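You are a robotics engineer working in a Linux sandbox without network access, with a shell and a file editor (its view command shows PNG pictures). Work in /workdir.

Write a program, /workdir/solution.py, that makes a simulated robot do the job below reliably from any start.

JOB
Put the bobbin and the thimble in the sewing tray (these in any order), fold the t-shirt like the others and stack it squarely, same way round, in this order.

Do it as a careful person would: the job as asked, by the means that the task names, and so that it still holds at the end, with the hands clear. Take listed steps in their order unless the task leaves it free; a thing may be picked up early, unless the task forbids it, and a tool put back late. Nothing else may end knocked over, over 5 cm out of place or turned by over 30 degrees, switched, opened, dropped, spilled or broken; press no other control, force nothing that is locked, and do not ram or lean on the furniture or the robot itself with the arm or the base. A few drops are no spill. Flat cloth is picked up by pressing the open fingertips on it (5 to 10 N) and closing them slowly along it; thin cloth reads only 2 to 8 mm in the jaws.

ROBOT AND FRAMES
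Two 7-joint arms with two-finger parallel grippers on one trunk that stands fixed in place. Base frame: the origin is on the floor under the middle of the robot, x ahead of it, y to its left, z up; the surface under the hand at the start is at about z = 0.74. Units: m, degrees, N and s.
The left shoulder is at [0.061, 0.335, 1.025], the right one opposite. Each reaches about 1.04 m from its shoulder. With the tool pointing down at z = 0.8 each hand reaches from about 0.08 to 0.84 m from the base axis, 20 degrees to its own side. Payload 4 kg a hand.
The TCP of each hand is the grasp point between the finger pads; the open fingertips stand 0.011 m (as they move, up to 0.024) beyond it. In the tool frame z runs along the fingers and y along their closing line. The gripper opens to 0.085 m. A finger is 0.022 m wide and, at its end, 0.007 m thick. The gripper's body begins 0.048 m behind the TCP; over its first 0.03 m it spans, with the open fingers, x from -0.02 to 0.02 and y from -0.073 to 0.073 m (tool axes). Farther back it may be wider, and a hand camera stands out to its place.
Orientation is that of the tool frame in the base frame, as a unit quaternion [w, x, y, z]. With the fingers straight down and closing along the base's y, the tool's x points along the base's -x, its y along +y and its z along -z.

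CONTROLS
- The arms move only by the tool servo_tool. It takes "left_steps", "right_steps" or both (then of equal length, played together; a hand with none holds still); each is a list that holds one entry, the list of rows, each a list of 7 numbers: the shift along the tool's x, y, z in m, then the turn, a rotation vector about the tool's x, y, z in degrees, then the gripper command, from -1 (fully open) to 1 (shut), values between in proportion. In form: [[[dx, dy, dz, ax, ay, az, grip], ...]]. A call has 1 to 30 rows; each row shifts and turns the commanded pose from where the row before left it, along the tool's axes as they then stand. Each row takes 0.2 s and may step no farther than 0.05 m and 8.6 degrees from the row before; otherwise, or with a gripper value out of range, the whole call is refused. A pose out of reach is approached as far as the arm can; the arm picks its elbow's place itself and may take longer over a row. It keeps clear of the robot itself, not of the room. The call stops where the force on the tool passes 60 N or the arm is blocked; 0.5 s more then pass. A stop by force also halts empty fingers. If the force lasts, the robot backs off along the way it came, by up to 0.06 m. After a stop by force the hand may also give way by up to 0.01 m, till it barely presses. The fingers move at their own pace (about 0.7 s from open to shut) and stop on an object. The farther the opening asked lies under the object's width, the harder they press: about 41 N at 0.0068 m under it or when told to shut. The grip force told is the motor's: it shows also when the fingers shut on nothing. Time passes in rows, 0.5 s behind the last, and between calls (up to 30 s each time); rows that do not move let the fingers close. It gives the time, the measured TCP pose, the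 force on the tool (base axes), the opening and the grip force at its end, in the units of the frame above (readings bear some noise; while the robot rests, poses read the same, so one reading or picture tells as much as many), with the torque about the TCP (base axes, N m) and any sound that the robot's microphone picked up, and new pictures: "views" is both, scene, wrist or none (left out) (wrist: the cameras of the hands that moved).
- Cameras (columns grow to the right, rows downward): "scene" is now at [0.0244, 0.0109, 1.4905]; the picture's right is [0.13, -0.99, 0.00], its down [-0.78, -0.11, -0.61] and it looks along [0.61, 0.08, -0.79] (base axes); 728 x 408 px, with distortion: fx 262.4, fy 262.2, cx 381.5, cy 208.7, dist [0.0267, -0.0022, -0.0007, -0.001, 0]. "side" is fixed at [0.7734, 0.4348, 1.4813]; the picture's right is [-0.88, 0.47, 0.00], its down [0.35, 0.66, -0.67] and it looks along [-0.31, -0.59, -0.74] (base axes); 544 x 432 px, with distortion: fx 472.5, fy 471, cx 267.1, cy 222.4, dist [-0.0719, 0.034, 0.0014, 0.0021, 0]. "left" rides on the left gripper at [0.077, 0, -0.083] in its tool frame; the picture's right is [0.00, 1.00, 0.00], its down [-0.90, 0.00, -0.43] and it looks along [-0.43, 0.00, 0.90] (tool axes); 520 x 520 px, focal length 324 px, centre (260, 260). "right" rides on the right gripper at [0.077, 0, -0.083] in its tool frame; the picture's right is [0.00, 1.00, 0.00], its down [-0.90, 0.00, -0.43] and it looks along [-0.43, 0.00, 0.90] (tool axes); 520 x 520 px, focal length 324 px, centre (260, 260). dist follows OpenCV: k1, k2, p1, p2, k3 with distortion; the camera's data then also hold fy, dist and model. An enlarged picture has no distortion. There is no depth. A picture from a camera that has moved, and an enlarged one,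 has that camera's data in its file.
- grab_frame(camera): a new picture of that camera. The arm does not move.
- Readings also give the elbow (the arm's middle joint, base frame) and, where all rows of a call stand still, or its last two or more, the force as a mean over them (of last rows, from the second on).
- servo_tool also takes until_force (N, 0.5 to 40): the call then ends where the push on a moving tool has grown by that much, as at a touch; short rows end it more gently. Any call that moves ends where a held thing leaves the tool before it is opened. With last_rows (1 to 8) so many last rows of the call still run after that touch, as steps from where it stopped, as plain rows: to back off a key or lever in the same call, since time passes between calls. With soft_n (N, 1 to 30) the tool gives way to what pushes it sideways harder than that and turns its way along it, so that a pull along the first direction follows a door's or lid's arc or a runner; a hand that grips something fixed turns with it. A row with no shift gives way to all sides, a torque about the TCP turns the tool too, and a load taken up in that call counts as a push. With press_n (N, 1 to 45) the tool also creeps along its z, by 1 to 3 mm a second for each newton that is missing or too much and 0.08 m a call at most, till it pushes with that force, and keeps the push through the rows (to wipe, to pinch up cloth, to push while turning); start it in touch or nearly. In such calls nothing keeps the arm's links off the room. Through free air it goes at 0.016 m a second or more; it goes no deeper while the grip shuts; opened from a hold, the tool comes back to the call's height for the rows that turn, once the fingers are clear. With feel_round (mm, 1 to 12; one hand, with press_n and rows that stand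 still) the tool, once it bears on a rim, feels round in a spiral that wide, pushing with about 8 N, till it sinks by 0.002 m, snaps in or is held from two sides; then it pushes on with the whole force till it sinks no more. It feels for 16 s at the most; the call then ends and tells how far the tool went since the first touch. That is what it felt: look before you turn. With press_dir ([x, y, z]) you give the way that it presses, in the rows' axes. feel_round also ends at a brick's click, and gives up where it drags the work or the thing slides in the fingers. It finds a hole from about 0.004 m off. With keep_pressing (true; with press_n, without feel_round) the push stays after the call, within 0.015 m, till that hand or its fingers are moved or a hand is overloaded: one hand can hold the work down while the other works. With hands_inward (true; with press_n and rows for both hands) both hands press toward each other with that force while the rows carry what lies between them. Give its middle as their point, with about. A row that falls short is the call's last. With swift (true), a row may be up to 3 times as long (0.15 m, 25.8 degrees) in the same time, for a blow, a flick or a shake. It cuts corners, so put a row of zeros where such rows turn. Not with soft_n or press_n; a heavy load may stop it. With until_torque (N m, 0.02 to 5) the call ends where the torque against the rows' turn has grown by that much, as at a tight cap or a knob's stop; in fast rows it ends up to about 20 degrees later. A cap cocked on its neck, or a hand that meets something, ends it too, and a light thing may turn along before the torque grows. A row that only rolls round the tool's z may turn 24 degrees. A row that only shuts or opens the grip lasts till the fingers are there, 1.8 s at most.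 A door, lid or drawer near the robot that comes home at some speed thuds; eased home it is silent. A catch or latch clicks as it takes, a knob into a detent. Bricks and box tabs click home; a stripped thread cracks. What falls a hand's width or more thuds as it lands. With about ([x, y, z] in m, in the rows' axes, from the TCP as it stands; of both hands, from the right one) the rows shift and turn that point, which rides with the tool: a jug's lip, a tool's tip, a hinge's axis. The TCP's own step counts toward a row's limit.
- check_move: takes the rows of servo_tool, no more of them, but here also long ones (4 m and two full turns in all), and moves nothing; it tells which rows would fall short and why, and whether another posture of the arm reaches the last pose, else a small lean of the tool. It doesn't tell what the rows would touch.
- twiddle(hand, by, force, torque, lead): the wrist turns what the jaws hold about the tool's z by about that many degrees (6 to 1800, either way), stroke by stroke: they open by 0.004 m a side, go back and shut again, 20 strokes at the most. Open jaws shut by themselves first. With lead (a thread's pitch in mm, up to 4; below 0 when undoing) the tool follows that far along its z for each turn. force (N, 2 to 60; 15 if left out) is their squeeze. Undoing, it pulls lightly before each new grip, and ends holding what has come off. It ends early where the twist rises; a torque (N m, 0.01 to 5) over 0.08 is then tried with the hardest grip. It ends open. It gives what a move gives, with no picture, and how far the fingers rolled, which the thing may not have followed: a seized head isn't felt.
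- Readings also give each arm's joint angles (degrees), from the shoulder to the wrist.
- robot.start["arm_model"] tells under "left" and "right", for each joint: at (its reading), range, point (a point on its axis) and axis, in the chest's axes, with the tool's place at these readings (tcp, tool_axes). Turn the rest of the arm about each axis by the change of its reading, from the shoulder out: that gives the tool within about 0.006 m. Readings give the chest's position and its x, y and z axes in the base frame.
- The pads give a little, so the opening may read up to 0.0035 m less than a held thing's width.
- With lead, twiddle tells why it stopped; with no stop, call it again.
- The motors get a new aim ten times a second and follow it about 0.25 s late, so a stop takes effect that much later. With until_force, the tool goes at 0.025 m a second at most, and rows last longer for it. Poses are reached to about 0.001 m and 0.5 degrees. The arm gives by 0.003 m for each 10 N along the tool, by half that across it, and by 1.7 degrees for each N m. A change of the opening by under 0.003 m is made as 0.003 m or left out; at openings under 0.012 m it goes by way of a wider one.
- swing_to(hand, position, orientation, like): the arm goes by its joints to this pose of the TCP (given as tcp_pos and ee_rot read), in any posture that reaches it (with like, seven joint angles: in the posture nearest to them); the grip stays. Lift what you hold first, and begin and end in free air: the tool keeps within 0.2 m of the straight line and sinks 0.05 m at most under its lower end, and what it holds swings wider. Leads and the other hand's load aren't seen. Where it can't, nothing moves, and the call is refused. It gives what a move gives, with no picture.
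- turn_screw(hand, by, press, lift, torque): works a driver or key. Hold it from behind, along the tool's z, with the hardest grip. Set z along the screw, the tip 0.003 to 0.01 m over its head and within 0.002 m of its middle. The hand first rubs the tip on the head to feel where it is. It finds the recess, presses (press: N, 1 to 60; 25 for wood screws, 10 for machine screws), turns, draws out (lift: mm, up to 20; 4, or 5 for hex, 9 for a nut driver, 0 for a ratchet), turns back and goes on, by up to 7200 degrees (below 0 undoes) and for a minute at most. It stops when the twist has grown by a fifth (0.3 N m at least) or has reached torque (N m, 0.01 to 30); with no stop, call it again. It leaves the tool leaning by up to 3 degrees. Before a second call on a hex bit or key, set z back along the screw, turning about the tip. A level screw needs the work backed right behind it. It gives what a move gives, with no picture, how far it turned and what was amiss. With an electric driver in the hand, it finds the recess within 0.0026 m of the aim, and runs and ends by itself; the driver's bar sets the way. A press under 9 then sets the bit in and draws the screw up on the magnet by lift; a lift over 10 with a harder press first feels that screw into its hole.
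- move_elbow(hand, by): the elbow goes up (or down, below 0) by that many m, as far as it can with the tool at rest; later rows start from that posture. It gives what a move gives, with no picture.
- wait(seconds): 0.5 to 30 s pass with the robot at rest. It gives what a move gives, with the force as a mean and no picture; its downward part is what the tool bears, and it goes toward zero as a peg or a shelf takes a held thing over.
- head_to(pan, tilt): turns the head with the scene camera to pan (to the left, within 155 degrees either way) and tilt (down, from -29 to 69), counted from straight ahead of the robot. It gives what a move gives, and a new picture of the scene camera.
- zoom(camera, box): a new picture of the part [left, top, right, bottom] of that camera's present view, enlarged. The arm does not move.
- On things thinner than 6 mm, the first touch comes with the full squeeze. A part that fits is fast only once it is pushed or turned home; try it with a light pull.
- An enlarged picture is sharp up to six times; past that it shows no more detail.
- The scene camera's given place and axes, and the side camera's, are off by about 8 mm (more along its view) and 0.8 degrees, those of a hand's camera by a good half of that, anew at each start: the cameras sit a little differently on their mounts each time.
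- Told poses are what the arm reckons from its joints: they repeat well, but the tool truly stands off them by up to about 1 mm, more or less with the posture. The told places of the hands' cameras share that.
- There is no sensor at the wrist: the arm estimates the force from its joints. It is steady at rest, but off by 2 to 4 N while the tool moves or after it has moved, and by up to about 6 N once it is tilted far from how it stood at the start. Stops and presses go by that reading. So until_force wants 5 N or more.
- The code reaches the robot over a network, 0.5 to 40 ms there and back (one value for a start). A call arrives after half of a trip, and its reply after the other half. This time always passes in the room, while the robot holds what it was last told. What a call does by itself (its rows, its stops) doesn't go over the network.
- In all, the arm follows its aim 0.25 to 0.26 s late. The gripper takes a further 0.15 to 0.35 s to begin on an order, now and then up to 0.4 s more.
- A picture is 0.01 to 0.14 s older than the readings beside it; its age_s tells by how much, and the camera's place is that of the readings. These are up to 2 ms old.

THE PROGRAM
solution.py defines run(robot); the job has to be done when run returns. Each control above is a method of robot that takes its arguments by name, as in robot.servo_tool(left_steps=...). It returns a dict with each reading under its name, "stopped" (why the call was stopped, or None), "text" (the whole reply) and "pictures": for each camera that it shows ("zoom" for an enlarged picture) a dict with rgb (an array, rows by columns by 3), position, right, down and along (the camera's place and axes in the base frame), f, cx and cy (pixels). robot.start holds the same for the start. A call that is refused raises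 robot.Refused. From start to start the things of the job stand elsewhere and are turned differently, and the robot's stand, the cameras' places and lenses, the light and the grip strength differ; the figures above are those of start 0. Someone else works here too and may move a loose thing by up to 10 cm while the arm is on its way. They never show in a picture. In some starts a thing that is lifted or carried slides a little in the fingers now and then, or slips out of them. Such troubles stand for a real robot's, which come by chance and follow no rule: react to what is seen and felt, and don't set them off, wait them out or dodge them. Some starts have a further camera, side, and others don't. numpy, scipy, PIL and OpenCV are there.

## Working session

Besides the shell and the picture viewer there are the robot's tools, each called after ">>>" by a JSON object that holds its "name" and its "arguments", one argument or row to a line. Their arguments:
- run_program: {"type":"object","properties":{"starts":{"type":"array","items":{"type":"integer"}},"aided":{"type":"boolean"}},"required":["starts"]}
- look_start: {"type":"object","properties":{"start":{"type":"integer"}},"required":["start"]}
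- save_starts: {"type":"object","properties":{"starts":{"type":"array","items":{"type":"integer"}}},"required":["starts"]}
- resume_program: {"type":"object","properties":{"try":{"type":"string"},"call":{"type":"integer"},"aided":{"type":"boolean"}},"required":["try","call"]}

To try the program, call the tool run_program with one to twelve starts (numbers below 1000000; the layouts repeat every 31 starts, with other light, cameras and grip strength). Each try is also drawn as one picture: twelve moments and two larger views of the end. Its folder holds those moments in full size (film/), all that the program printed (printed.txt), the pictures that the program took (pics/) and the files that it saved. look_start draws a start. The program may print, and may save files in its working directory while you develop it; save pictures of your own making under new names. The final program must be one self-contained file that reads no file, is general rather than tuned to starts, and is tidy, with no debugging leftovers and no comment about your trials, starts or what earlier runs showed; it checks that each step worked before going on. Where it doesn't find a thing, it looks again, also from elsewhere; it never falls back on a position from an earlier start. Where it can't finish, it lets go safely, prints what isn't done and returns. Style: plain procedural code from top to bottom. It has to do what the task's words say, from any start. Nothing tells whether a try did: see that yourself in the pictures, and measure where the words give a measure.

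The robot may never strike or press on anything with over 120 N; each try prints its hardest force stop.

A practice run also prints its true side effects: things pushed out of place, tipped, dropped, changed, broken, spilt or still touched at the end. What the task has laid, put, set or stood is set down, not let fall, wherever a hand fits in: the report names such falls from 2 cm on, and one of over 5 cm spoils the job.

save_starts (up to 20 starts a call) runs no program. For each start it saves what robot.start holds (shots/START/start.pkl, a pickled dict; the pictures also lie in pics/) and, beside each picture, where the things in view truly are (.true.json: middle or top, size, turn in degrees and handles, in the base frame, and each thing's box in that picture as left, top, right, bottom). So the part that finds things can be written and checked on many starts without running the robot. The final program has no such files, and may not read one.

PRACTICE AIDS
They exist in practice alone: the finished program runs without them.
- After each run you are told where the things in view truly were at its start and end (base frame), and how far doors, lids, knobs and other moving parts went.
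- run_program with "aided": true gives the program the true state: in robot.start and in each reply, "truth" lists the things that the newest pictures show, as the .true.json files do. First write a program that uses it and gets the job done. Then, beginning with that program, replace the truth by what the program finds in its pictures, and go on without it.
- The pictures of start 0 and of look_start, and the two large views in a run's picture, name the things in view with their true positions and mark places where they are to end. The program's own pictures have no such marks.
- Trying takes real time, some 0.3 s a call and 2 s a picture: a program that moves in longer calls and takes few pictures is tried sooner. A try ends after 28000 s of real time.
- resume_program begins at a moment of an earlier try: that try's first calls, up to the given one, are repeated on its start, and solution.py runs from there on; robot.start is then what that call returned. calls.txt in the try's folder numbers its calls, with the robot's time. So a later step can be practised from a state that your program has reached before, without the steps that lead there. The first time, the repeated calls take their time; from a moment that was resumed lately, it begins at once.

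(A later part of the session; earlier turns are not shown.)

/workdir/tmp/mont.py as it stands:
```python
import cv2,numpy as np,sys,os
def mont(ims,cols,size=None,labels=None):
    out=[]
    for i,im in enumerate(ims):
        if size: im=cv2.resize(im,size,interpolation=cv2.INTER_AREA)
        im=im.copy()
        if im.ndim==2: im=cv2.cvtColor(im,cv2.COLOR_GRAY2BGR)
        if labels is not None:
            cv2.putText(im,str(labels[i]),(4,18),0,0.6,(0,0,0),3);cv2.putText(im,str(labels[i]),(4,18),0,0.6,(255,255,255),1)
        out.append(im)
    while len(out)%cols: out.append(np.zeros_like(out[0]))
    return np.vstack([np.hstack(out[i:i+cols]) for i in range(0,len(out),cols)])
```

```bash
cd /workdir; for s in 24 55 1 2 11 13; do echo == $s; cut -c1-330 runs/019_start$s/log.txt; done; cat tmp/last.py
```

```text
== 24
0 TUNE {}
57 pile [ 0.617 -0.418] 4 [0.164 0.159 0.164 0.159] [3.387 1.774 1.814 1.916] [-0.014  0.005]
57 mount ([ 1.   3.2 -1.5 -0.2 -0.2  0.3] [ 3.7  2.5 -6.  -0.  -0.4 -0.2]) table (0.2423 0.2525) (0.8665 0.5451) tray ([0.483 0.091] 180 [0.128 0.098]) pile ([ 0.617 -0.418] 4 [0.164 0.159]) rest ([  0.379   0.448   1.02  200.242   0.      0.   ] [   0.38    -0.445    1.02  -199.758    0.       0.   ])
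57 part bobbin 0.6861 [ 0.527 -0.02 ]
57 part thimble 0.836 [ 0.275 -0.132]
75 part bobbin 0.5375 [ 0.522 -0.018]
75 hover bobbin left [ 0.526 -0.022] [ 0.525 -0.019]
78 grip bobbin 0.0297 True
86 part bobbin 0.7692 [0.503 0.003]
90 part bobbin 0.7553 [ 0.505 -0.002]
90 hover bobbin left [0.505 0.005] [0.505 0.   ]
94 grip bobbin 0.0476 False
101 part bobbin 0.7692 [ 0.49  -0.054]
106 part bobbin 0 [ 0.453 -0.093]
106 hover bobbin left [ 0.493 -0.053] None
114 part bobbin 0.7692 [0.438 0.016]
121 GIVEUP the arms found no clear way
== 55
0 TUNE {}
58 pile [ 0.617 -0.419] 5 [0.165 0.162 0.165 0.162] [2.622 1.858 1.988 1.998] [-0.015  0.004]
58 mount ([ 0.6  3.9 -7.3  0.3  0.1 -0.2] [-2.5  0.6  0.7  0.1  0.3  0.2]) table (-0.2384 0.335) (0.865 0.5416) tray ([0.481 0.089] 0 [0.128 0.098]) pile ([ 0.617 -0.419] 5 [0.165 0.162]) rest ([  0.38    0.445   1.02  199.762   0.      0.   ] [   0.379   -0.448    1.02  -200.238    0.       0.   ])
58 part bobbin 0.4968 [ 0.527 -0.022]
58 part thimble 0.1168 [0.413 0.11 ]
76 part bobbin 0.4456 [ 0.52  -0.017]
76 hover bobbin left [ 0.525 -0.024] [ 0.526 -0.02 ]
80 grip bobbin 0.0295 True
84 set [  0.507   0.089   0.755 179.771   0.115  -0.   ] None
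91 part bobbin 0.00931 [0.505 0.088]
93 part bobbin 0 [ 0.157 -0.261]
96 part bobbin 0.3978 [0.511 0.089]
103 part thimble 0.1569 [0.492 0.11 ]
106 part thimble 0.1101 [0.416 0.136]
112 part thimble 0.1479 [0.507 0.104]
118 part thimble 0.4825 [ 0.385 -0.05 ]
124 part thimble 0 [ 0.347 -0.086]
124 hover thimble left [ 0.387 -0.046] None
133 part thimble 0.08579 [0.417 0.047]
135 part thimble 0.09645 [0.419 0.048]
138 part thimble 0.08452 [0.411 0.054]
145 part thimble 0.1253 [0.494 0.092]
151 part thimble 0.1181 [0.417 0.048]
155 part thimble 0.1774 [0.413 0.135]
155 left out (thimble)
155 lies (1.342 [ 0.519 -0.307] 84.76 0.01832 -0.006327)
168 heap (86.73 62.13 55.83 43.03 37.04 36.83) top 0.81
168 route lay 5.231 {'left': 0, 'right': 0} real 230 None
168     left (-6,1,1) (-6,0,-0) (-6,-0,-0) (-6,-2,-1) (13,-3,-3) (39,-3,-10) (40,33,-16) (35,24,-24) (29,4,-6) (27,0,-1) (27,-0,-0) (27,-0,-0) (27,-0,-0)
168     right (-237,0,-0) (-237,0,-0) (-237,-0,-0) (-237,-0,0) (-220,-1,1) (-201,-1,1) (-202,26,3) (-204,21,2) (-204,-22,-2) (-204,-6,-0) (-204,-1,0) (-204,-0,0) (-204,-0,0)
196 pinch left [ 0.53  -0.084  0.747 -6.995  0.201 -0.472] 0.0056 4.3
200 pinch right [   0.476   -0.237    0.743 -236.974    0.328    0.604] 0.0015 26.3
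204 carry None (0.0031 0.0015)
211 carry None (0.0031 0.0015)
235 flat (([ 0.488 -0.282] 93.33) 0.03659 0.09203) top 0.783
235 GIVEUP not flat
== 1
0 TUNE {}
58 pile [ 0.506 -0.345] 23 [0.165 0.161 0.165 0.161] [3.868 1.69  1.833 1.924] [-0.018 -0.001]
58 mount ([-5.9  0.7 -5.5  0.2  0.3  0.4] [ -1.    1.1 -11.8   0.   -0.1  -0.4]) table (0.2877 0.3028) (0.9168 0.4948) tray ([0.534 0.14 ] 180 [0.128 0.096]) pile ([ 0.506 -0.345] 23 [0.165 0.161]) rest ([  0.379   0.448   1.02  200.288   0.      0.   ] [   0.399   -0.358    1.02  -184.712    0.       0.   ])
58 part bobbin 0.543 [ 0.41  -0.058]
58 part thimble 0.8248 [ 0.454 -0.004]
80 part bobbin 0.5199 [ 0.407 -0.061]
80 hover bobbin left [ 0.412 -0.063] [ 0.411 -0.063]
84 grip bobbin 0.03 True
89 set [  0.508   0.139   0.755 180.115  -0.229  -0.   ] stopped in row 8 (left hand): the force on the tool changed by as much as was asked; the commanded pose now lies on the row's line, as far along as the tool got
94 part bobbin 0.6283 [0.508 0.139]
97 part thimble 0.7008 [ 0.453 -0.004]
97 hover thimble left [ 0.453 -0.004] [ 0.454 -0.006]
102 grip thimble 0.0189 True
106 set [  0.561   0.14    0.75  180.115   0.      0.   ] stopped in row 8 (left hand): the force on the tool changed by as much as was asked; the commanded pose now lies on the row's line, as far along as the tool got
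112 part thimble 0.7607 [0.559 0.14 ]
112 left out ()
112 lies (0.3641 [ 0.533 -0.1  ] 90.29 0.0219 0.002039)
126 heap (84.37 63.11 62.56 50.3 36.17) top 0.81
126 route lay 5.357 {'left': 0, 'right': 0} real 170 None
126     left (-12,7,7) (-12,6,-1) (-12,3,1) (-12,2,1) (8,-1,-3) (24,-0,-9) (35,28,18) (37,21,2) (33,-6,10) (32,-2,2) (32,-0,0) (32,-0,-0) (32,-0,-0)
126     right (-246,0,-3) (-246,1,-3) (-246,1,-2) (-245,0,-0) (-221,2,-0) (-196,10,3) (-192,33,13) (-190,28,13) (-197,-8,-5) (-198,-2,-1) (-199,-0,-0) (-199,-0,-0) (-199,-0,-0)
154 pinch left [  0.571   0.042   0.746 -11.958   6.074  -1.443] 0.0027 32
158 pinch right [   0.494   -0.101    0.743 -244.995    0.897   -0.299] 0.0017 31.6
162 carry None (0.0027 0.0017)
169 carry None (0.0027 0.0017)
192 flat (([ 0.329 -0.016] 37.77) 0.03527 0.09257) top 0.809
192 GIVEUP not flat
== 2
0 TUNE {}
59 pile [ 0.491 -0.359] 3 [0.163 0.158 0.163 0.158] [3.402 1.704 1.872 1.908] [-0.015  0.005]
59 mount ([-2.6 -2.1  7.3  0.1 -0.2  0.2] [ 1.2 -3.4  5.7 -0.4 -0.2  0.4]) table (-0.2605 0.2021) (0.7981 0.4899) tray ([0.433 0.14 ] 0 [0.128 0.098]) pile ([ 0.491 -0.359] 3 [0.163 0.158]) rest ([  0.38    0.445   1.02  199.74    0.      0.   ] [   0.399   -0.361    1.02  -185.26     0.       0.   ])
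59 part bobbin 0.5864 [ 0.349 -0.081]
59 part thimble 0.8764 [ 0.369 -0.287]
78 part bobbin 0.4985 [ 0.349 -0.076]
78 hover bobbin left [ 0.352 -0.08 ] [ 0.352 -0.08 ]
82 grip bobbin 0.0299 True
87 set [  0.406   0.14    0.755 180.      0.      0.   ] stopped in row 8 (left hand): the force on the tool changed by as much as was asked; the commanded pose now lies on the row's line, as far along as the tool got
94 part bobbin 0.6319 [0.406 0.139]
100 part thimble 0.6797 [ 0.368 -0.288]
100 hover thimble right [ 0.368 -0.286] [ 0.37  -0.287]
104 grip thimble 0.0187 True
111 set [   0.46     0.14     0.749 -180.344    0.001    0.229] stopped in row 9 (right hand): the force on the tool changed by as much as was asked; the commanded pose now lies on the row's line, as far along as the tool got
120 part thimble 0.7403 [0.46  0.141]
120 left out ()
120 lies (0.2201 [ 0.432 -0.256] 94.74 0.02475 0.02337)
136 heap (87.78 66.58 61.61 50.17 36.94) top 0.81
136 route lay 0.7562 {'left': 0, 'right': 0} real 200 None
136     left (163,0,0) (163,0,-0) (163,0,-0) (163,0,-0) (189,1,-0) (213,4,2) (208,16,5) (211,11,6) (216,3,2) (217,1,0) (218,0,0) (218,0,0) (218,0,0)
136     right (-69,0,-0) (-69,0,-0) (-69,0,-0) (-69,0,-0) (-42,1,0) (-15,3,2) (-17,12,6) (-16,7,4) (-15,2,1) (-15,0,0) (-15,-0,0) (-15,-0,0) (-15,-0,0)
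152 pinch left [  0.543  -0.039   0.747 162.865   0.515  -0.425] 0.0031 28.2
156 pinch right [  0.459  -0.179   0.743 -69.064   0.189  -0.13 ] 0.0016 28
160 carry None (0.0029 0.0016)
168 carry None (0.0029 0.0016)
185 flat (([ 0.23  -0.186] 44.58) 0.03414 0.09401) top 0.779
185 GIVEUP not flat
== 11
0 TUNE {}
58 pile [ 0.571 -0.331] 331 [0.159 0.163 0.159 0.163] [1.685 1.994 1.887 5.029] [-0.011  0.012]
58 mount ([-0.8  0.6  4.2 -0.1  0.1 -0.2] [-3.1 -3.6 -4.3 -0.  -0.1  0.2]) table (-0.3459 0.301) (0.903 0.4892) tray ([0.533 0.14 ] 0 [0.126 0.098]) pile ([ 0.571 -0.331] -29 [0.163 0.159]) rest ([  0.38    0.444   1.02  199.654   0.      0.   ] [   0.399   -0.362    1.02  -185.346    0.       0.   ])
58 part bobbin 0.5299 [0.898 0.359]
58 part thimble 0.8315 [0.388 0.051]
58 GIVEUP the work is out of the arms' safe reach
== 13
0 TUNE {}
60 pile [ 0.475 -0.371] 16 [0.162 0.158 0.162 0.158] [4.662 1.725 1.897 1.967] [-0.016  0.003]
60 mount ([-0.3 -8.8  8.3  0.4 -0.4 -0.1] [ 2.9  4.1  0.9 -0.1  0.  -0.4]) table (-0.2123 0.2008) (0.8088 0.4904) tray ([0.297 0.017] 178.1 [0.129 0.097]) pile ([ 0.475 -0.371] 16 [0.162 0.158]) rest ([  0.38    0.445   1.02  199.788   0.      0.   ] [   0.398   -0.361    1.02  -185.212    0.       0.   ])
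60 part bobbin 0.508 [ 0.266 -0.184]
60 part thimble 0.8144 [ 0.338 -0.126]
76 part bobbin 0.5209 [ 0.255 -0.186]
76 hover bobbin right [ 0.264 -0.184] [ 0.259 -0.184]
80 grip bobbin 0.03 True
85 set [   0.269    0.017    0.756 -182.062    0.231    0.11 ] stopped in row 9 (right hand): the force on the tool changed by as much as was asked; the commanded pose now lies on the row's line, as far along as the tool got
96 part bobbin 0.6393 [0.268 0.019]
104 part thimble 0.6406 [ 0.338 -0.127]
104 hover thimble right [ 0.338 -0.125] [ 0.339 -0.126]
108 grip thimble 0.0184 True
113 set [   0.324    0.015    0.753 -182.406   -0.234   -0.224] stopped in row 9 (right hand): the force on the tool changed by as much as was asked; the commanded pose now lies on the row's line, as far along as the tool got
124 part thimble 0.7617 [0.322 0.017]
124 left out ()
124 lies (1.938 [ 0.419 -0.198] 59.79 0.01497 -0.007163)
140 heap (81.17 68.76 57.3 50.68 37.47) top 0.81
140 route lay 3.818 {'left': 0, 'right': 0} real 202 None
140     left (-19,2,1) (-19,2,-1) (-19,1,0) (-19,1,-0) (-8,1,-1) (4,7,-2) (3,34,-18) (8,27,-20) (5,-9,4) (5,-2,1) (5,-0,0) (5,-0,0) (5,-0,0)
140     right (-253,-0,0) (-253,-0,0) (-253,-0,0) (-253,-0,0) (-240,-3,0) (-226,-11,-2) (-226,9,-1) (-227,5,-1) (-228,1,-0) (-228,0,-0) (-229,0,-0) (-229,0,-0) (-229,0,-0)
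168 pinch left [  0.516  -0.045   0.747 -18.642   1.642  -1.314] 0.0036 28.9
172 pinch right [   0.421   -0.176    0.743 -252.434    0.246    0.53 ] 0.002 28.8
176 carry None (0.0032 0.0016)
183 carry None (0.0032 0.0016)
209 flat (([ 0.392 -0.144] 66.82) 0.0399 0.09816) top 0.774
209 GIVEUP not flat
import sys; sys.path.insert(0,'/workdir/tmp')
from mont import *
import glob
# last.py run pattern cols size [index]
idx=int(sys.argv[5]) if len(sys.argv)>5 else -1
runs=sorted(glob.glob(f'/workdir/runs/{sys.argv[1]}_*'),key=lambda r:int(r.split('start')[-1]))
ims=[];lab=[];sz=int(sys.argv[4])
for r in runs:
  for pat in sys.argv[2].split(','):
    fs=sorted(glob.glob(f'{r}/{pat}.png')+glob.glob(f'{r}/{pat}.jpg'))
    if not fs: 
        ims.append(np.zeros((8,8,3),np.uint8));lab.append('');continue
    im=cv2.imread(fs[max(idx,-len(fs))]);h,w=im.shape[:2];k=sz/max(h,w)
    ims.append(cv2.resize(im,(int(round(w*k)),int(round(h*k))),interpolation=cv2.INTER_AREA));lab.append(r.split('start')[-1]+' '+os.path.basename(fs[max(idx,-len(fs))])[:-4])
H=max(i.shape[0] for i in ims);W=max(i.shape[1] for i in ims)
ims=[cv2.copyMakeBorder(i,0,H-i.shape[0],0,W-i.shape[1],0) for i in ims]
cv2.imwrite('/workdir/tmp/a.png',mont(ims,int(sys.argv[3]),None,lab))
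```

```bash
cd /workdir && python3 tmp/last.py 019 'heap_*,hang_scene,flat_*' 9 220
```

```text
(no output)
```

View /workdir/tmp/a.png

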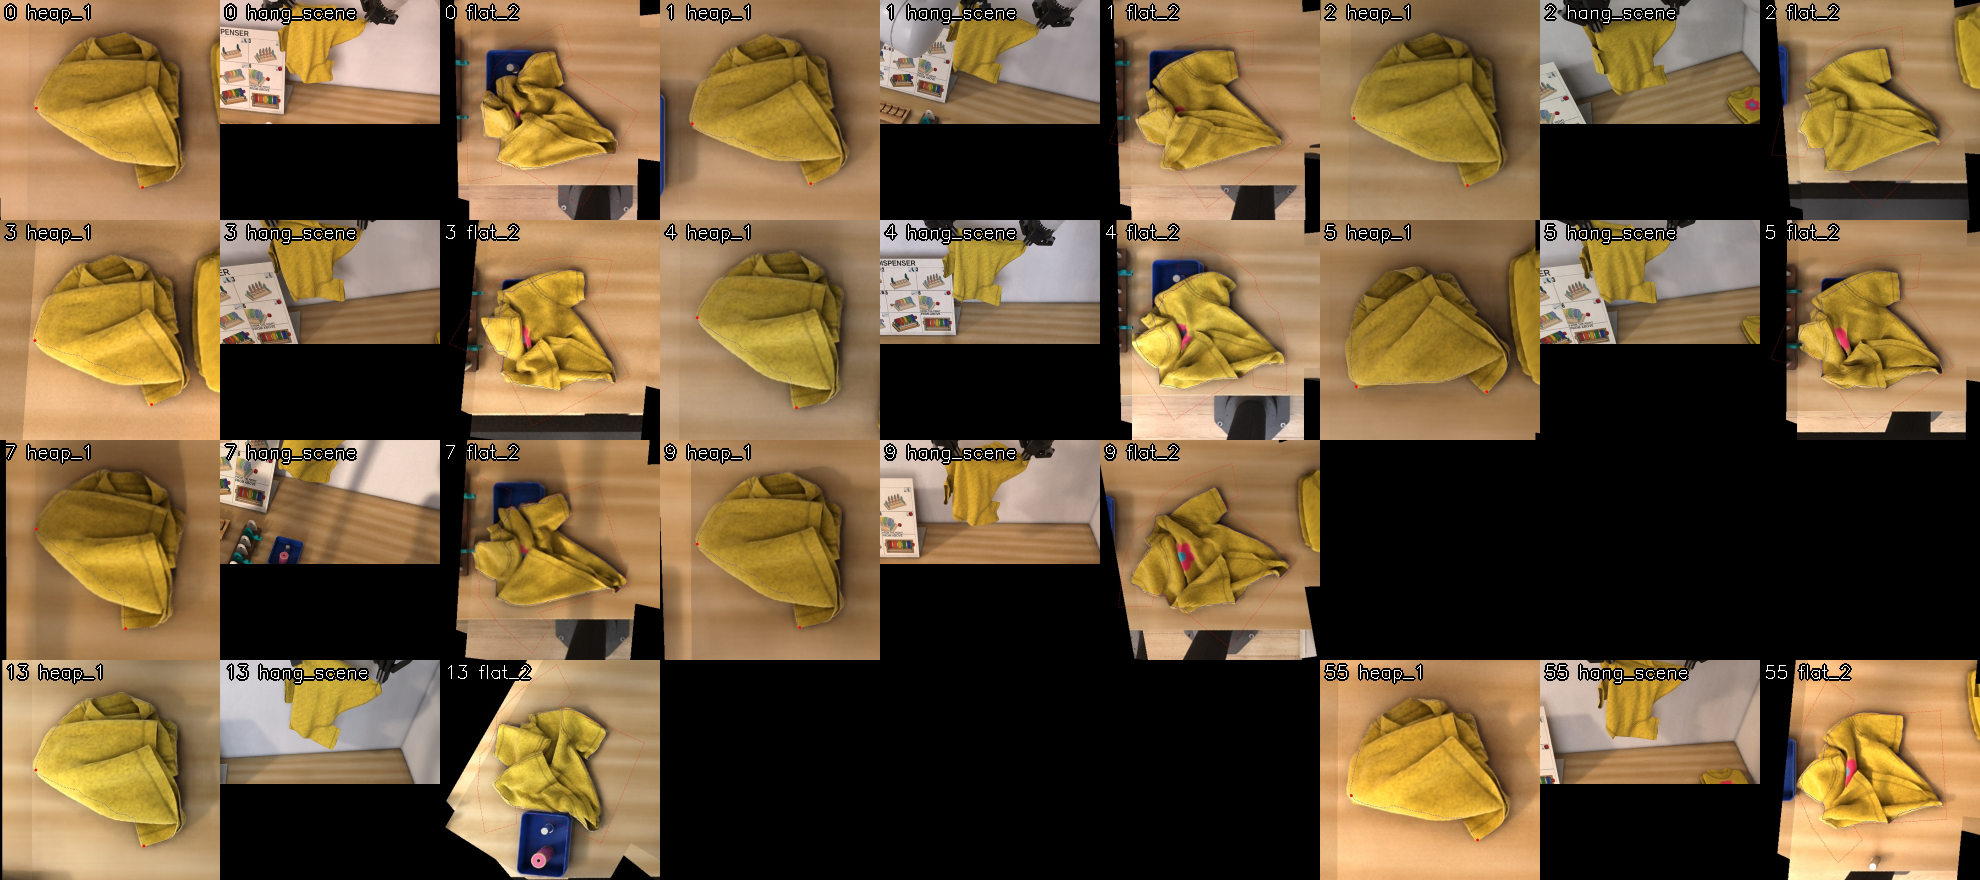

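```bash
cd /workdir && ls src_old; grep -n "def spread\|def lay\|def unfold" -A45 src_old/*.py | head -110; cat dev/e1.py | head -50
```

```text
a_base.py
b_sight.py
src_old/a_base.py:291:def spread(goals, step=0.044):
src_old/a_base.py-292-    """Ways from the present spots through the goals {hand: spots}, in steps that a row can make."""
src_old/a_base.py-293-    corners = np.array([np.vstack([here(hand), goal]) for hand, goal in goals.items()])
src_old/a_base.py-294-    return dict(zip(goals, cut(corners, legs_of(corners, step, 8.0))))
src_old/a_base.py-295-
src_old/a_base.py-296-
src_old/a_base.py-297-def play(robot, ways, **options):
src_old/a_base.py-298-    """Runs the ways, with each hand's grip as last set."""
src_old/a_base.py-299-    steps = {}
src_old/a_base.py-300-    for hand, way in ways.items():
src_old/a_base.py-301-        place, axes = pose(hand)
src_old/a_base.py-302-        places, turns = poses_of(way)
src_old/a_base.py-303-        before, turns_before = np.vstack([place, places[:-1]]), np.concatenate([axes[None], turns[:-1]])
src_old/a_base.py-304-        shift = np.einsum("nji,nj->ni", turns_before, places - before)
src_old/a_base.py-305-        twist = np.degrees(turn_of(turns_before.transpose(0, 2, 1) @ turns))
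src_old/a_base.py-306-        steps[hand] = np.c_[shift, twist, np.full(len(way), state["grip"][hand])].tolist()
src_old/a_base.py-307-    count = len(next(iter(ways.values())))
src_old/a_base.py-308-    for first in range(0, count, 30):
src_old/a_base.py-309-        given = {key: value for key, value in options.items() if key != "views" or first + 30 >= count}
src_old/a_base.py-310-        reply = note(robot.servo_tool(**{hand + "_steps": [rows[first:first + 30]] for hand, rows in steps.items()}, **given))
src_old/a_base.py-311-        if reply["stopped"]:
src_old/a_base.py-312-            break
src_old/a_base.py-313-    return reply
src_old/a_base.py-314-
src_old/a_base.py-315-
src_old/a_base.py-316-def hold_still(robot, openings, rows=1, **options):
src_old/a_base.py-317-    """Rows that only set the fingers of these hands; an opening of 0 shuts them."""
src_old/a_base.py-318-    for hand, width in openings.items():
src_old/a_base.py-319-        state["grip"][hand] = grip_for(width)
src_old/a_base.py-320-    steps = {hand + "_steps": [[[0, 0, 0, 0, 0, 0, state["grip"][hand]]] * rows] for hand in openings}
src_old/a_base.py-321-    return note(robot.servo_tool(**steps, **options))
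src_old/a_base.py-322-
src_old/a_base.py-323-
src_old/a_base.py-324-def rest_spot(hand):
src_old/a_base.py-325-    return spot(shoulder(hand) + [0.34, -0.05 if hand == "left" else 0.0], 0.27, 90 if hand == "left" else -90)
src_old/a_base.py-326-
src_old/a_base.py-327-
src_old/a_base.py-328-def travel(robot, goals):
src_old/a_base.py-329-    """Swings empty hands to the goals {hand: (spot, joints)}, by way of their rests where the way is not clear."""
src_old/a_base.py-330-    goals = {hand: goal for hand, goal in goals.items() if abs(goal[1] - joints_of(hand)).max() > 1.5}
src_old/a_base.py-331-    plans = []
src_old/a_base.py-332-    for resting in ([], ["left"], ["right"], ["left", "right"], ["right", "left"]):
src_old/a_base.py-333-        for order in (HANDS, HANDS[::-1]):
src_old/a_base.py-334-            swings = [(hand, rest_spot(hand), elbow_up(hand, rest_spot(hand))) for hand in resting]
src_old/a_base.py-335-            swings += [(hand, *goals[hand]) for hand in order if hand in goals]
src_old/a_base.py-336-            joints, least = {hand: joints_of(hand) for hand in HANDS}, 0.012
def run(robot):
    init(robot)
    v=VAR[robot.start['pictures']['scene']['f']]
    H,hy=heapframe(robot)
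    print('variant',v,time.strftime('%X'))
    small_parts(robot)
    cy=-0.15
    if v in(0,1,2,3,9):
        yl=hy+13-90
        pinch(robot,'left',H(0.168,0.011)+0.010*U(hy-77)+0.006*U(hy+190),lean(down(yl),yl,8),w=0.02,views='wrist')
        move(robot,left=(pose('left')[0]+[0,0.01,0.02],lean(down(yl),-90,15)),step=0.02)
        yr=hy-39-90
        pinch(robot,'right',H(0.002,0.003)+0.006*U(hy-39)+0.010*U(hy-129),down(yr),w=0.02,views='wrist')
        own()
        move(robot,right=([0.47,-0.25,0.95],down(-30)),left=([0.5,-0.04,0.95],down(0)),step=0.04)
        yaws={'left':0,'right':0};W=0.125
        move(robot,right=([0.5,cy-W,1.16],lean(down(0),0,30)),left=([0.5,cy+W,1.16],lean(down(0),0,30)),step=0.04);own()
        ends={'left':np.array([0.27,cy+W]),'right':np.array([0.27,cy-W])}
        if v==0: lay(robot,ends,yaws,180,0.5,1.15,0,0.04,50)
        if v==1: lay(robot,ends,yaws,180,0.5,1.15,1,0.04,50)
        if v==2: lay(robot,ends,yaws,180,0.5,1.15,0,0.11,50,swift=True)
        if v==3: lay(robot,ends,yaws,180,0.5,1.15,2,0.035,50)
        if v==9:
            move(robot,right=[([0.3,cy-W,1.16],down(0)),([0.24,cy-W,1.1],),([0.26,cy-W,0.9],),([0.64,cy-W,0.772],lean(down(0),0,15))],left=[([0.3,cy+W,1.16],down(0)),([0.24,cy+W,1.1],),([0.26,cy+W,0.9],),([0.64,cy+W,0.772],lean(down(0),0,15))],step=0.04);own()
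    else:
        pinch(robot,'left',H(0.002,0.003)+0.006*U(hy-129)+0.010*U(hy-39),down(hy-39),w=0.02,views='wrist')
        move(robot,left=(pose('left')[0]+[-0.02,0,0.03],lean(down(hy-39),-80,35)),step=0.02)
        p=H(0.078,-0.126);g=grip_of(0.025);R=down(hy-90+20)
        move(robot,right=([0.6,-0.3,1.0],R,g));move(robot,right=([*p,0.9],R,g))
        move(robot,right=([*p,0.792],R,g),step=0.025,views='wrist')
        still(robot,1,{'right':1.0});show('right');own()
        move(robot,right=([0.62,-0.24,0.92],down(-30)),left=([0.44,-0.15,0.92],lean(down(10),-80,20)),step=0.04);own()
        yaws={'left':0,'right':-90};W=0.11
        move(robot,right=([0.5,cy-W,1.12],lean(down(-90),0,30)),left=([0.5,cy+W,1.12],lean(down(0),0,30)),step=0.04);own()
        ends={'left':np.array([0.27,cy+W]),'right':np.array([0.27,cy-W])}
        if v==4: lay(robot,ends,yaws,180,0.45,1.11,0,0.04,45)
        if v==5: lay(robot,ends,yaws,180,0.45,1.11,1,0.04,45)
        if v==6: lay(robot,ends,yaws,180,0.45,1.11,0,0.11,45,swift=True)
        if v==7: lay(robot,ends,yaws,180,0.45,1.11,2,0.035,45)
        if v==8:
            move(robot,right=[([0.3,cy-W,1.12],down(-90)),([0.24,cy-W,1.08],),([0.26,cy-W,0.9],),([0.6,cy-W,0.772],lean(down(-90),0,10))],left=[([0.3,cy+W,1.12],down(0)),([0.24,cy+W,1.08],),([0.26,cy+W,0.9],),([0.6,cy+W,0.772],lean(down(0),0,10))],step=0.04);own()
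    release(robot,('left','right'))
    move(robot,right=([0.35,-0.35,1.05],down(0),-1),left=([0.4,cy+0.03,1.13],down(0),-1),step=0.05,views='wrist');own('end')
    print('end',time.strftime('%X'),S['r']['time'])
```

```bash
cd /workdir && cat dev/e3a.py; grep -n "def heapframe" -A8 dev/*.py; grep -n "def pinch" -A14 dev/lib0.py dev/lib1.py dev/lib2.py| cut -c1-220; sed -n 1,30p dev/e5.py | cut -c1-250; python3 tmp/last.py 019 'heap_*' 4 480
```

```text
def first_lay(robot,a,c,dr=180,D=0.47):
    H,hy=heapframe(robot)
    goto(robot,right=spot([0.42,-0.33],0.28,-75),left=spot([0.45,0.1],0.28,10))
    small_parts(robot)
    yl=hy+13-90;yr=hy-39-90
    pinch(robot,{'left':spot(H(0.168,0.011)+0.010*U(hy-77)+0.006*U(hy+190),0,yl,8*U(yl))})
    move(robot,left=here('left')+[0,0.01,0.02,0,-8,-15],step=0.02)
    pinch(robot,{'right':spot(H(0.002,0.003)+0.006*U(hy-39)+0.010*U(hy-129),0,yr)})
    move(robot,right=spot([0.47,-0.25],0.19,-35),left=spot([0.5,-0.04],0.19,0))
    F=frame(c,a)
    gp={'left':(-0.189,0.240),'right':(-0.109,0.008)};yaws={'left':5,'right':-25}
    ends={h:F(*gp[h]) for h in gp};d=U(dr)
    def at(s): return {h:spot(ends[h]-d*D*(1-s),0.008+0.385*(1-s),yaws[h],[40-55*s,0]) for h in ends}
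    move(robot,**at(0));hold_still(robot,{h:0 for h in HANDS},2)
    move(robot,**{h:[at((i+1)/22)[h] for i in range(22)] for h in ends})
    release(robot,HANDS,up=0.12)
TPL=np.array([(0.119,0),(-0.119,0),(-0.2,0.243),(0.2,0.243)])
def fit(c,a):
    if os.environ.get('DRY'): return c,a,np.array([frame(c,a)(*p) for p in TPL])
    o=np.array(thing('baby t-shirt')['own_corners'])[:,:2]
    A=TPL-TPL.mean(0);B=o-o.mean(0);th=np.degrees(np.arctan2((A[:,0]*B[:,1]-A[:,1]*B[:,0]).sum(),(A*B).sum()))
    a=th+90;c=o.mean(0)+(0.16-TPL[:,1].mean())*U(a);log('fit',c,a,o-np.array([frame(c,a)(*p) for p in TPL]))
    return c,a,o
def side_fold(robot,c,a,o,sg,ts,th,hk,t1,z1,w=0.022,add=0.01):
    F=frame(c,a);tin=-sg*U(a-90)
    tip,cor=(o[2],o[1]) if sg<0 else (o[3],o[0])
    T={'left':spot(tip+0.010*tin,0,a),'right':spot(cor+0.006*tin+0.012*U(a),0,a-180)}
    if sg>0: T['left'][4:6]=12*U(a+180)
    pinch(robot,T,w=w)
    E={'left':spot(F(sg*ts,0.243),z1,T['left'][3],-t1*tin*(1 if sg<0 else 1)+(12*U(a+180) if sg<0 else 0)),'right':spot(F(sg*th,0.012),0.008,T['right'][3],-t1*tin*(0.0 if sg<0 else 1))}
    move(robot,**{h:arc(here(h),E[h],hk,12,add) for h in T})
    side(robot,'h%d'%sg,c)
    release(robot,HANDS,w=0.03)
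dev/lib1.py:8:def heapframe(robot):
dev/lib1.py-9-    o=np.array(thing('baby t-shirt',robot.start)['own_corners']);e=o[2,:2]-o[1,:2];e/=np.linalg.norm(e)
dev/lib1.py-10-    M=np.array([e,[-e[1],e[0]]]).T
dev/lib1.py-11-    return (lambda a,b:o[1,:2]+M@[a,b]),np.degrees(np.arctan2(e[1],e[0]))
dev/lib1.py-12-def top_view(robot,h,x,y):
dev/lib1.py-13-    return move(robot,**{h:([x-0.1,y,1.02],down(0),-1)},views='wrist')
dev/lib1.py-14-VAR={258.6:0,305.5:1,298.8:2,258.7:3,296.9:4,303.3:5,278.3:6,256.9:7,318.1:8,301.4:9,298.1:10,248.9:11}
dev/lib1.py-15-LOG=open('log.txt','w')
dev/lib1.py-16-_print=print
--
dev/x0.py:96:def heapframe(robot):
dev/x0.py-97-    o=np.array(thing('baby t-shirt',robot.start)['own_corners']);e=o[2,:2]-o[1,:2];e/=np.linalg.norm(e)
dev/x0.py-98-    M=np.array([e,[-e[1],e[0]]]).T
dev/x0.py-99-    return (lambda a,b:o[1,:2]+M@[a,b]),np.degrees(np.arctan2(e[1],e[0]))
dev/x0.py-100-def arc(s0,s1,hk,n,add=0.0):
dev/x0.py-101-    f=np.arange(1,n+1)/n;e=(1-np.cos(np.pi*f))/2
dev/x0.py-102-    w=s0+(s1-s0)*f[:,None];w[:,:2]=s0[:2]+(s1-s0)[:2]*e[:,None]
dev/x0.py-103-    w[:,2]+=(hk*norm((s1-s0)[:2])/2+add)*np.sin(np.pi*f);return w
dev/x0.py-104-def run(robot):
dev/lib0.py:101:def pinch(robot,h,p,R,w=0.03,force=7,n=6,views=None):
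dev/lib0.py-102-    g=grip_of(w);z=R.apply([0,0,1]);tip=np.array([p[0],p[1],TZ if len(p)<3 else p[2]])
dev/lib0.py-103-    move(robot,**{h:[(tip-z*0.08,R,g)]})
dev/lib0.py-104-    move(robot,**{h:[(tip-z*(ext(w)+0.008),R,g)]},step=0.025)
dev/lib0.py-105-    kw={'views':views} if views else {}
dev/lib0.py-106-    still(robot,3,{h:g},press_n=force,**kw);show(h,'pressed')
dev/lib0.py-107-    still(robot,n,{h:1.0},press_n=force);show(h,'closed')
--
dev/lib1.py:1:def pinch(robot,h,p,R,w=0.03,force=7,n=4,views=None):
dev/lib1.py-2-    g=grip_of(w);z=R.apply([0,0,1]);tip=np.array([p[0],p[1],TZ if len(p)<3 else p[2]])
dev/lib1.py-3-    move(robot,**{h:[(tip-z*0.1,R,g)]})
dev/lib1.py-4-    move(robot,**{h:[(tip-z*(ext(w)+0.005),R,g)]},step=0.025)
dev/lib1.py-5-    kw={'views':views} if views else {}
dev/lib1.py-6-    still(robot,2,{h:g},press_n=force,**kw);show(h,'pressed')
dev/lib1.py-7-    still(robot,1,{h:1.0},press_n=force,**kw);show(h,'closed')
dev/lib1.py-8-def heapframe(robot):
dev/lib1.py-9-    o=np.array(thing('baby t-shirt',robot.start)['own_corners']);e=o[2,:2]-o[1,:2];e/=np.linalg.norm(e)
dev/lib1.py-10-    M=np.array([e,[-e[1],e[0]]]).T
dev/lib1.py-11-    return (lambda a,b:o[1,:2]+M@[a,b]),np.degrees(np.arctan2(e[1],e[0]))
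dev/lib1.py-12-def top_view(robot,h,x,y):
dev/lib1.py-13-    return move(robot,**{h:([x-0.1,y,1.02],down(0),-1)},views='wrist')
dev/lib1.py-14-VAR={258.6:0,305.5:1,298.8:2,258.7:3,296.9:4,303.3:5,278.3:6,256.9:7,318.1:8,301.4:9,298.1:10,248.9:11}
dev/lib1.py-15-LOG=open('log.txt','w')
--
dev/lib2.py:2:def pinch(robot,h,p,R,w=0.02,force=7,z=TZ,views=None,high=0.09):
dev/lib2.py-3-    g=grip_of(w);ax=R.apply([0,0,1]);tip=P3(p,z)
dev/lib2.py-4-    move(robot,**{h:[(tip-ax*high,R,g)]})
dev/lib2.py-5-    move(robot,**{h:[(tip-ax*(ext(w)+0.005),R,g)]},step=0.025)
dev/lib2.py-6-    kw={'views':views} if views else {}
dev/lib2.py-7-    still(robot,2,{h:g},press_n=force,**kw)
dev/lib2.py-8-    still(robot,1,{h:1.0},press_n=force);show(h,'closed')
dev/lib2.py:9:def pinch2(robot,T,w=0.02,force=7,high=0.09):
dev/lib2.py-10-    g=grip_of(w);tip={h:P3(t[0],t[2] if len(t)>2 else TZ) for h,t in T.items()};ax={h:t[1].apply([0,0,1]) for h,t in T.items()}
dev/lib2.py-11-    move(robot,**{h:(tip[h]-ax[h]*high,T[h][1],g) for h in T})
dev/lib2.py-12-    move(robot,**{h:(tip[h]-ax[h]*(ext(w)+0.005),T[h][1],g) for h in T},step=0.025)
dev/lib2.py-13-    still(robot,2,{h:g for h in T},press_n=force)
dev/lib2.py-14-    still(robot,1,{h:1.0 for h in T},press_n=force)
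dev/lib2.py-15-    for h in T: show(h,'closed')
dev/lib2.py-16-def frame(c,a): return lambda t,s:np.array(c)+(s-0.16)*U(a)+t*U(a-90)
dev/lib2.py-17-def tipway(tip,R,g=1.0): return (np.array(tip)-R.apply([0,0,0.022]),R,g)
dev/lib2.py-18-def snap(robot,c,tag):
dev/lib2.py-19-    move(robot,right=([0.42,-0.37,1.0],down(-40),-1),left=([c[0]-0.09,c[1]+0.02,1.08],down(0),-1),step=0.05,views='wrist')
dev/lib2.py-20-    ci=S['r']['pictures']['left'];cv2.imwrite(tag+'.png',ortho(ci,c,0.26))
dev/lib2.py-21-    if 'side' in robot.start['pictures']:
dev/lib2.py-22-        z=zoom_at(robot,'side',robot.start['pictures']['side'],[c[0],c[1],TZ],0.42);cv2.imwrite(tag+'_side.png',z['rgb'][...,::-1])
dev/lib2.py-23-    own(tag)
def survey0(robot):
    state['eye']='right';state['pile']=(np.array([0.625,-0.418]),4,(0.185,0.17))
    c=np.array(thing('baby t-shirt',robot.start)['centre'][:2])+[-0.03,0.03]
    vs=[look(robot,c,d,t,l) for d,t,l in((0.42,90,(0,0)),(0.34,0,(15,-12)),(0.38,-100,(0,15)),(0.3,-20,(-10,10)))]
    if os.environ.get('DRY'): return
    r=calibrate([v for v in vs if v]);m=state['mount']['right']
    log('mount',(m[:3]*1000).round(1),np.degrees(m[3:]).round(2),[len(g) for g,h in r],'rms',np.concatenate([g for g,h in r]).std()*1000,'h',np.percentile(np.concatenate([h for g,h in r]),[5,15,30,50])*1000)
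def topview(v,c,r=0.26,res=0.001,h=0.006,marks=()):
    g=grid_round(c,r,res)[::-1,::-1];p=project(v,at_height(g,h)).astype(np.float32)
    im=cv2.remap(v['rgb'][...,::-1].copy(),p[...,0],p[...,1],cv2.INTER_LINEAR)
    for pts,col in marks:
        for q in np.atleast_2d(pts): cv2.circle(im,(int(round((g[0,0,1]-q[1])/res)),int(round((g[0,0,0]-q[0])/res))),0 if len(pts)>30 else 2,col,-1)
    return im
def see_flat(robot,c,tag):
    v=look(robot,c,0.42)
    if os.environ.get('DRY'): return c-0.16*U(88),88,placed(along_edges(SHIRT,0.001),c-0.16*U(88),88)
    o=shirt_outline(v,c,0.004);sh=along_edges(SHIRT);org,a,m=fit_shape(sh,o)
    t=thing('baby t-shirt');tc=np.array(t['own_corners']+[t['neck']])[:,:2]
    log(tag,'fit',org,a,'miss',m.mean(),m.max(),'area',area_of(o),'truth corner gaps',cKDTree(o).query(tc)[0]*1000)
    cv2.imwrite(tag+'.png',topview(v,c,marks=[(o,(255,0,0)),(placed(sh,org,a),(0,0,255)),(tc,(0,255,0))]))
    return org,a,o
def edge_at(o,p,out):
    d=(o-p)@out;l=abs((o-p)@np.array([-out[1],out[0]]));k=(l<0.008)&(abs(d)<0.03)
    return p+out*(np.median(d[k]) if k.any() else 0)
def experiment(robot):
    xbegin(robot)
    v=VAR[robot.start['pictures']['scene']['f']];log('variant',v)
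    survey0(robot)
    a=88;c=np.array([0.47,-0.15])
    first_lay(robot,a,c)
```

View /workdir/tmp/a.png

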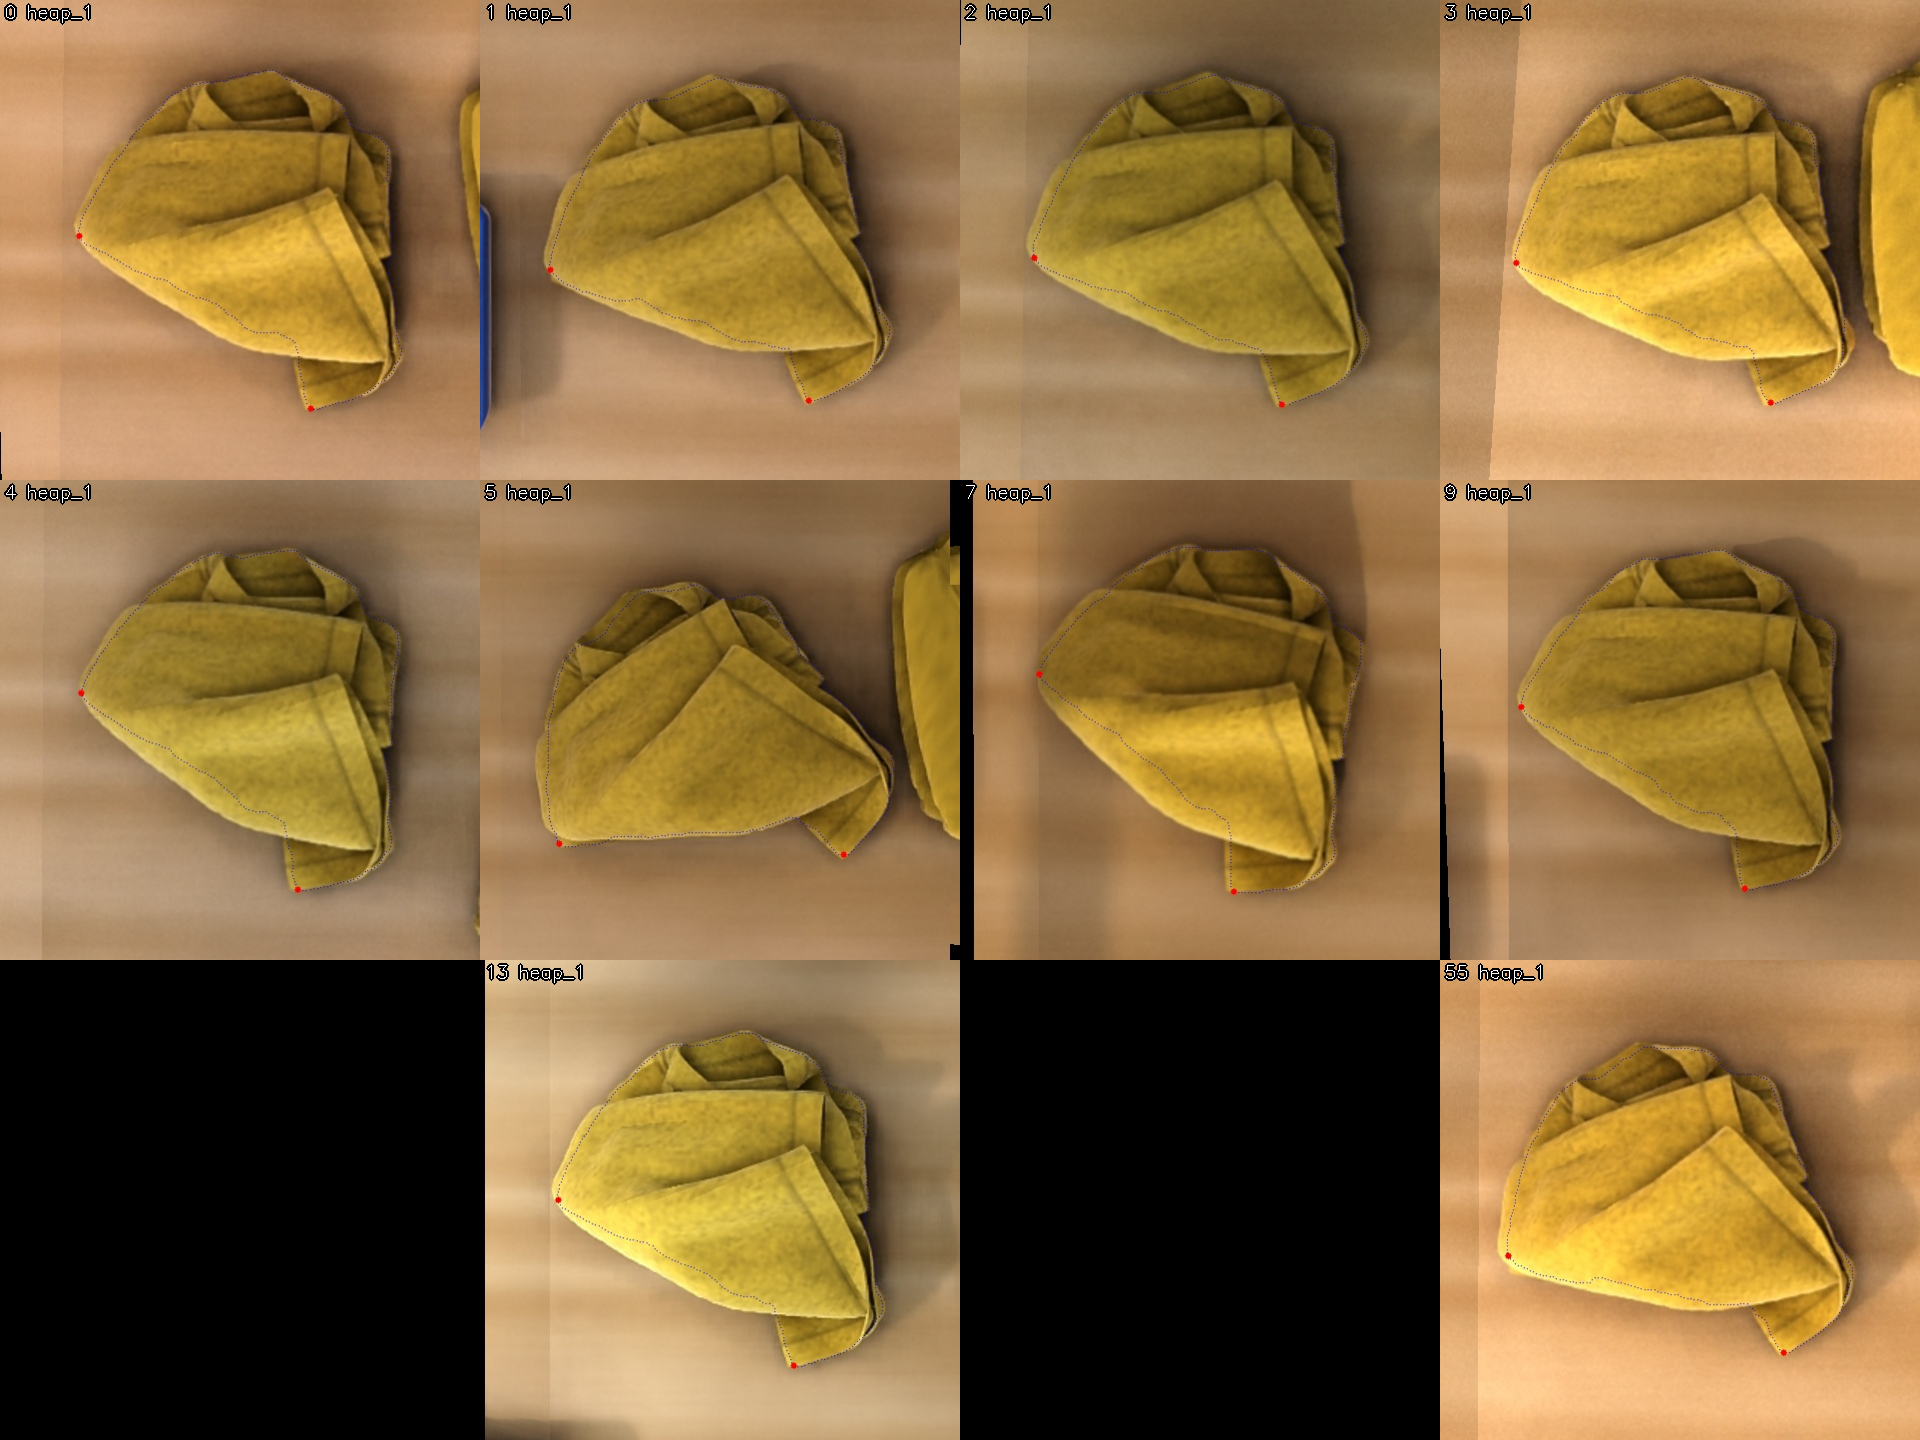

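```bash
cd /workdir && grep -h "closed\|pinch" runs/018_start{24,55,86}/log.txt | head -8 | cut -c1-200; sed -n 20,60p runs/019_start24/calls.txt | cut -c1-200; python3 - <<'E'
import cv2,numpy as np
ims=[cv2.imread(f'/workdir/runs/019_start{s}/map.jpg') for s in (55,11,2)]
cv2.imwrite('/workdir/tmp/a.png',np.vstack([i[100:450] for i in ims]))
E
cat tmp/dry.txt | grep -E "=====|route stack|GIVEUP|EXC|Error|LIMIT|SHORT|NOLOOK|route lay 1...\b" | cut -c1-60 | tr '\n' ' ' | sed 's/===== /\n/g' | sed "s/{'left': 0, 'right': 0}//g" | tail -18
```

```text
closed left t=61.0 [ 0.523 -0.081  0.745 -6.321  8.219 -0.913] F [-1.5, 0.0, 5.3] open 0.0017 gf 39.5 J [42.3, 53.6, -3.6, 76.0, 11.5, 44.5, 134.2]
closed right t=66.8 [  0.478  -0.238   0.742 -58.31    0.112   0.2  ] F [-0.3, 1.2, 6.8] open 0.0017 gf 39.9 J [6.8, 40.3, -7.6, 109.9, 9.4, 30.3, 101.0]
closed left t=59.8 [ 0.523 -0.082  0.745 -5.977  8.211 -1.118] F [-1.2, -0.4, 6.0] open 0.0015 gf 26.2 J [42.9, 53.6, -2.5, 75.9, 9.9, 44.2, 134.9]
closed right t=69.5 [  0.481  -0.239   0.743 -58.154   0.3    -0.167] F [0.5, 0.0, 7.1] open 0.0025 gf 9.6 J [6.8, 40.4, -7.7, 109.6, 10.3, 30.3, 100.3]
closed left t=68.0 [ 0.522 -0.083  0.743 -6.436  8.078 -1.373] F [-1.4, 2.3, 6.8] open 0.002 gf 32.9 J [42.7, 53.7, -2.7, 76.1, 9.8, 43.9, 135.4]
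closed right t=73.8 [  0.478  -0.24    0.742 -57.742   0.412   0.035] F [-0.4, 3.3, 6.8] open 0.0015 gf 32.4 J [8.2, 40.1, -5.5, 110.2, 7.2, 29.7, 103.6]
20 47.8 s swing_to
21 56.0 s swing_to
22 56.8 s servo_tool
23 69.4 s swing_to
24 73.9 s swing_to
25 74.8 s servo_tool
26 76.0 s servo_tool
27 77.2 s servo_tool
28 78.5 s servo_tool
29 79.9 s servo_tool
30 81.2 s servo_tool
31 82.3 s servo_tool
32 83.8 s swing_to
33 84.7 s swing_to
34 86.0 s servo_tool
35 88.1 s swing_to
36 88.8 s swing_to
37 89.7 s servo_tool
38 91.3 s servo_tool
39 92.6 s servo_tool
40 94.4 s servo_tool
41 96.0 s servo_tool
42 97.1 s servo_tool
43 99.0 s swing_to
44 99.7 s swing_to
45 101.0 s servo_tool
46 104.2 s swing_to
47 104.9 s swing_to
48 105.8 s servo_tool
49 106.9 s servo_tool
50 110.4 s swing_to
51 113.4 s swing_to
52 114.1 s servo_tool
53 118.3 s swing_to
54 120.6 s swing_to
13 141 route stack 15.9  real 14 (75 75) 
14 58 route lay 1088  real 7 None 58 route lay 1063  real 10 None 58 route lay 1158  real 14 None 58 route lay 1038  real 18 None 58 GIVEUP the shirt is out of the arms' safe reach 
15 139 route stack 1073  real 15 (125 12 139 GIVEUP the work is out of the arms' safe reach 
16 134 route stack 23.91  real 13 (130 1 
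17 137 route stack 18.89  real 14 (120 1 
18 141 route stack 33.11  real 13 (70 70 
19 137 route stack 38.26  real 12 (90 90 
20 143 route stack 7.955  real 16 (135 1 
21 139 route stack 35.46  real 16 (80 80 
22    LIMIT right [ 13.  87.  12.   0.   7.  83. -63.]    LIMIT right [ 13.  87.  12.   0.   7.  83. -63.]    LIMIT right [ 13.  87.  12.   0.   7.  83. -63.]    LIMIT right [ -4. 125. -14. -79. -23. 105. -47.]    LIMIT right [ -4. 125. -14. -79. -23. 105. -47.]    LIMIT right [ -6. 113. -16. -79. -26. 117. -51.] 140 route stack 22.89  real 13 (130 1 
23 143 route stack 61.4  real 19 (135 13 
24 137 route stack 38.68  real 13 (100 1 
25 62 route lay 1018  real 5 None 62 route lay 11.1  real 11 None 138 route stack 14.9  real 44 (130 13 
26 137 route stack 14.56  real 18 (130 1 
27 137 route stack 43.49  real 14 (90 90 
28 134 route stack 1074  real 48 (75 75) 134 GIVEUP the work is out of the arms' safe reach 
29 138 route stack 1041  real 29 (80 80) 138 GIVEUP the work is out of the arms' safe reach 
30 138 route stack 1085  real 35 (70 70) 138 GIVEUP the work is out of the arms' safe reach 
```

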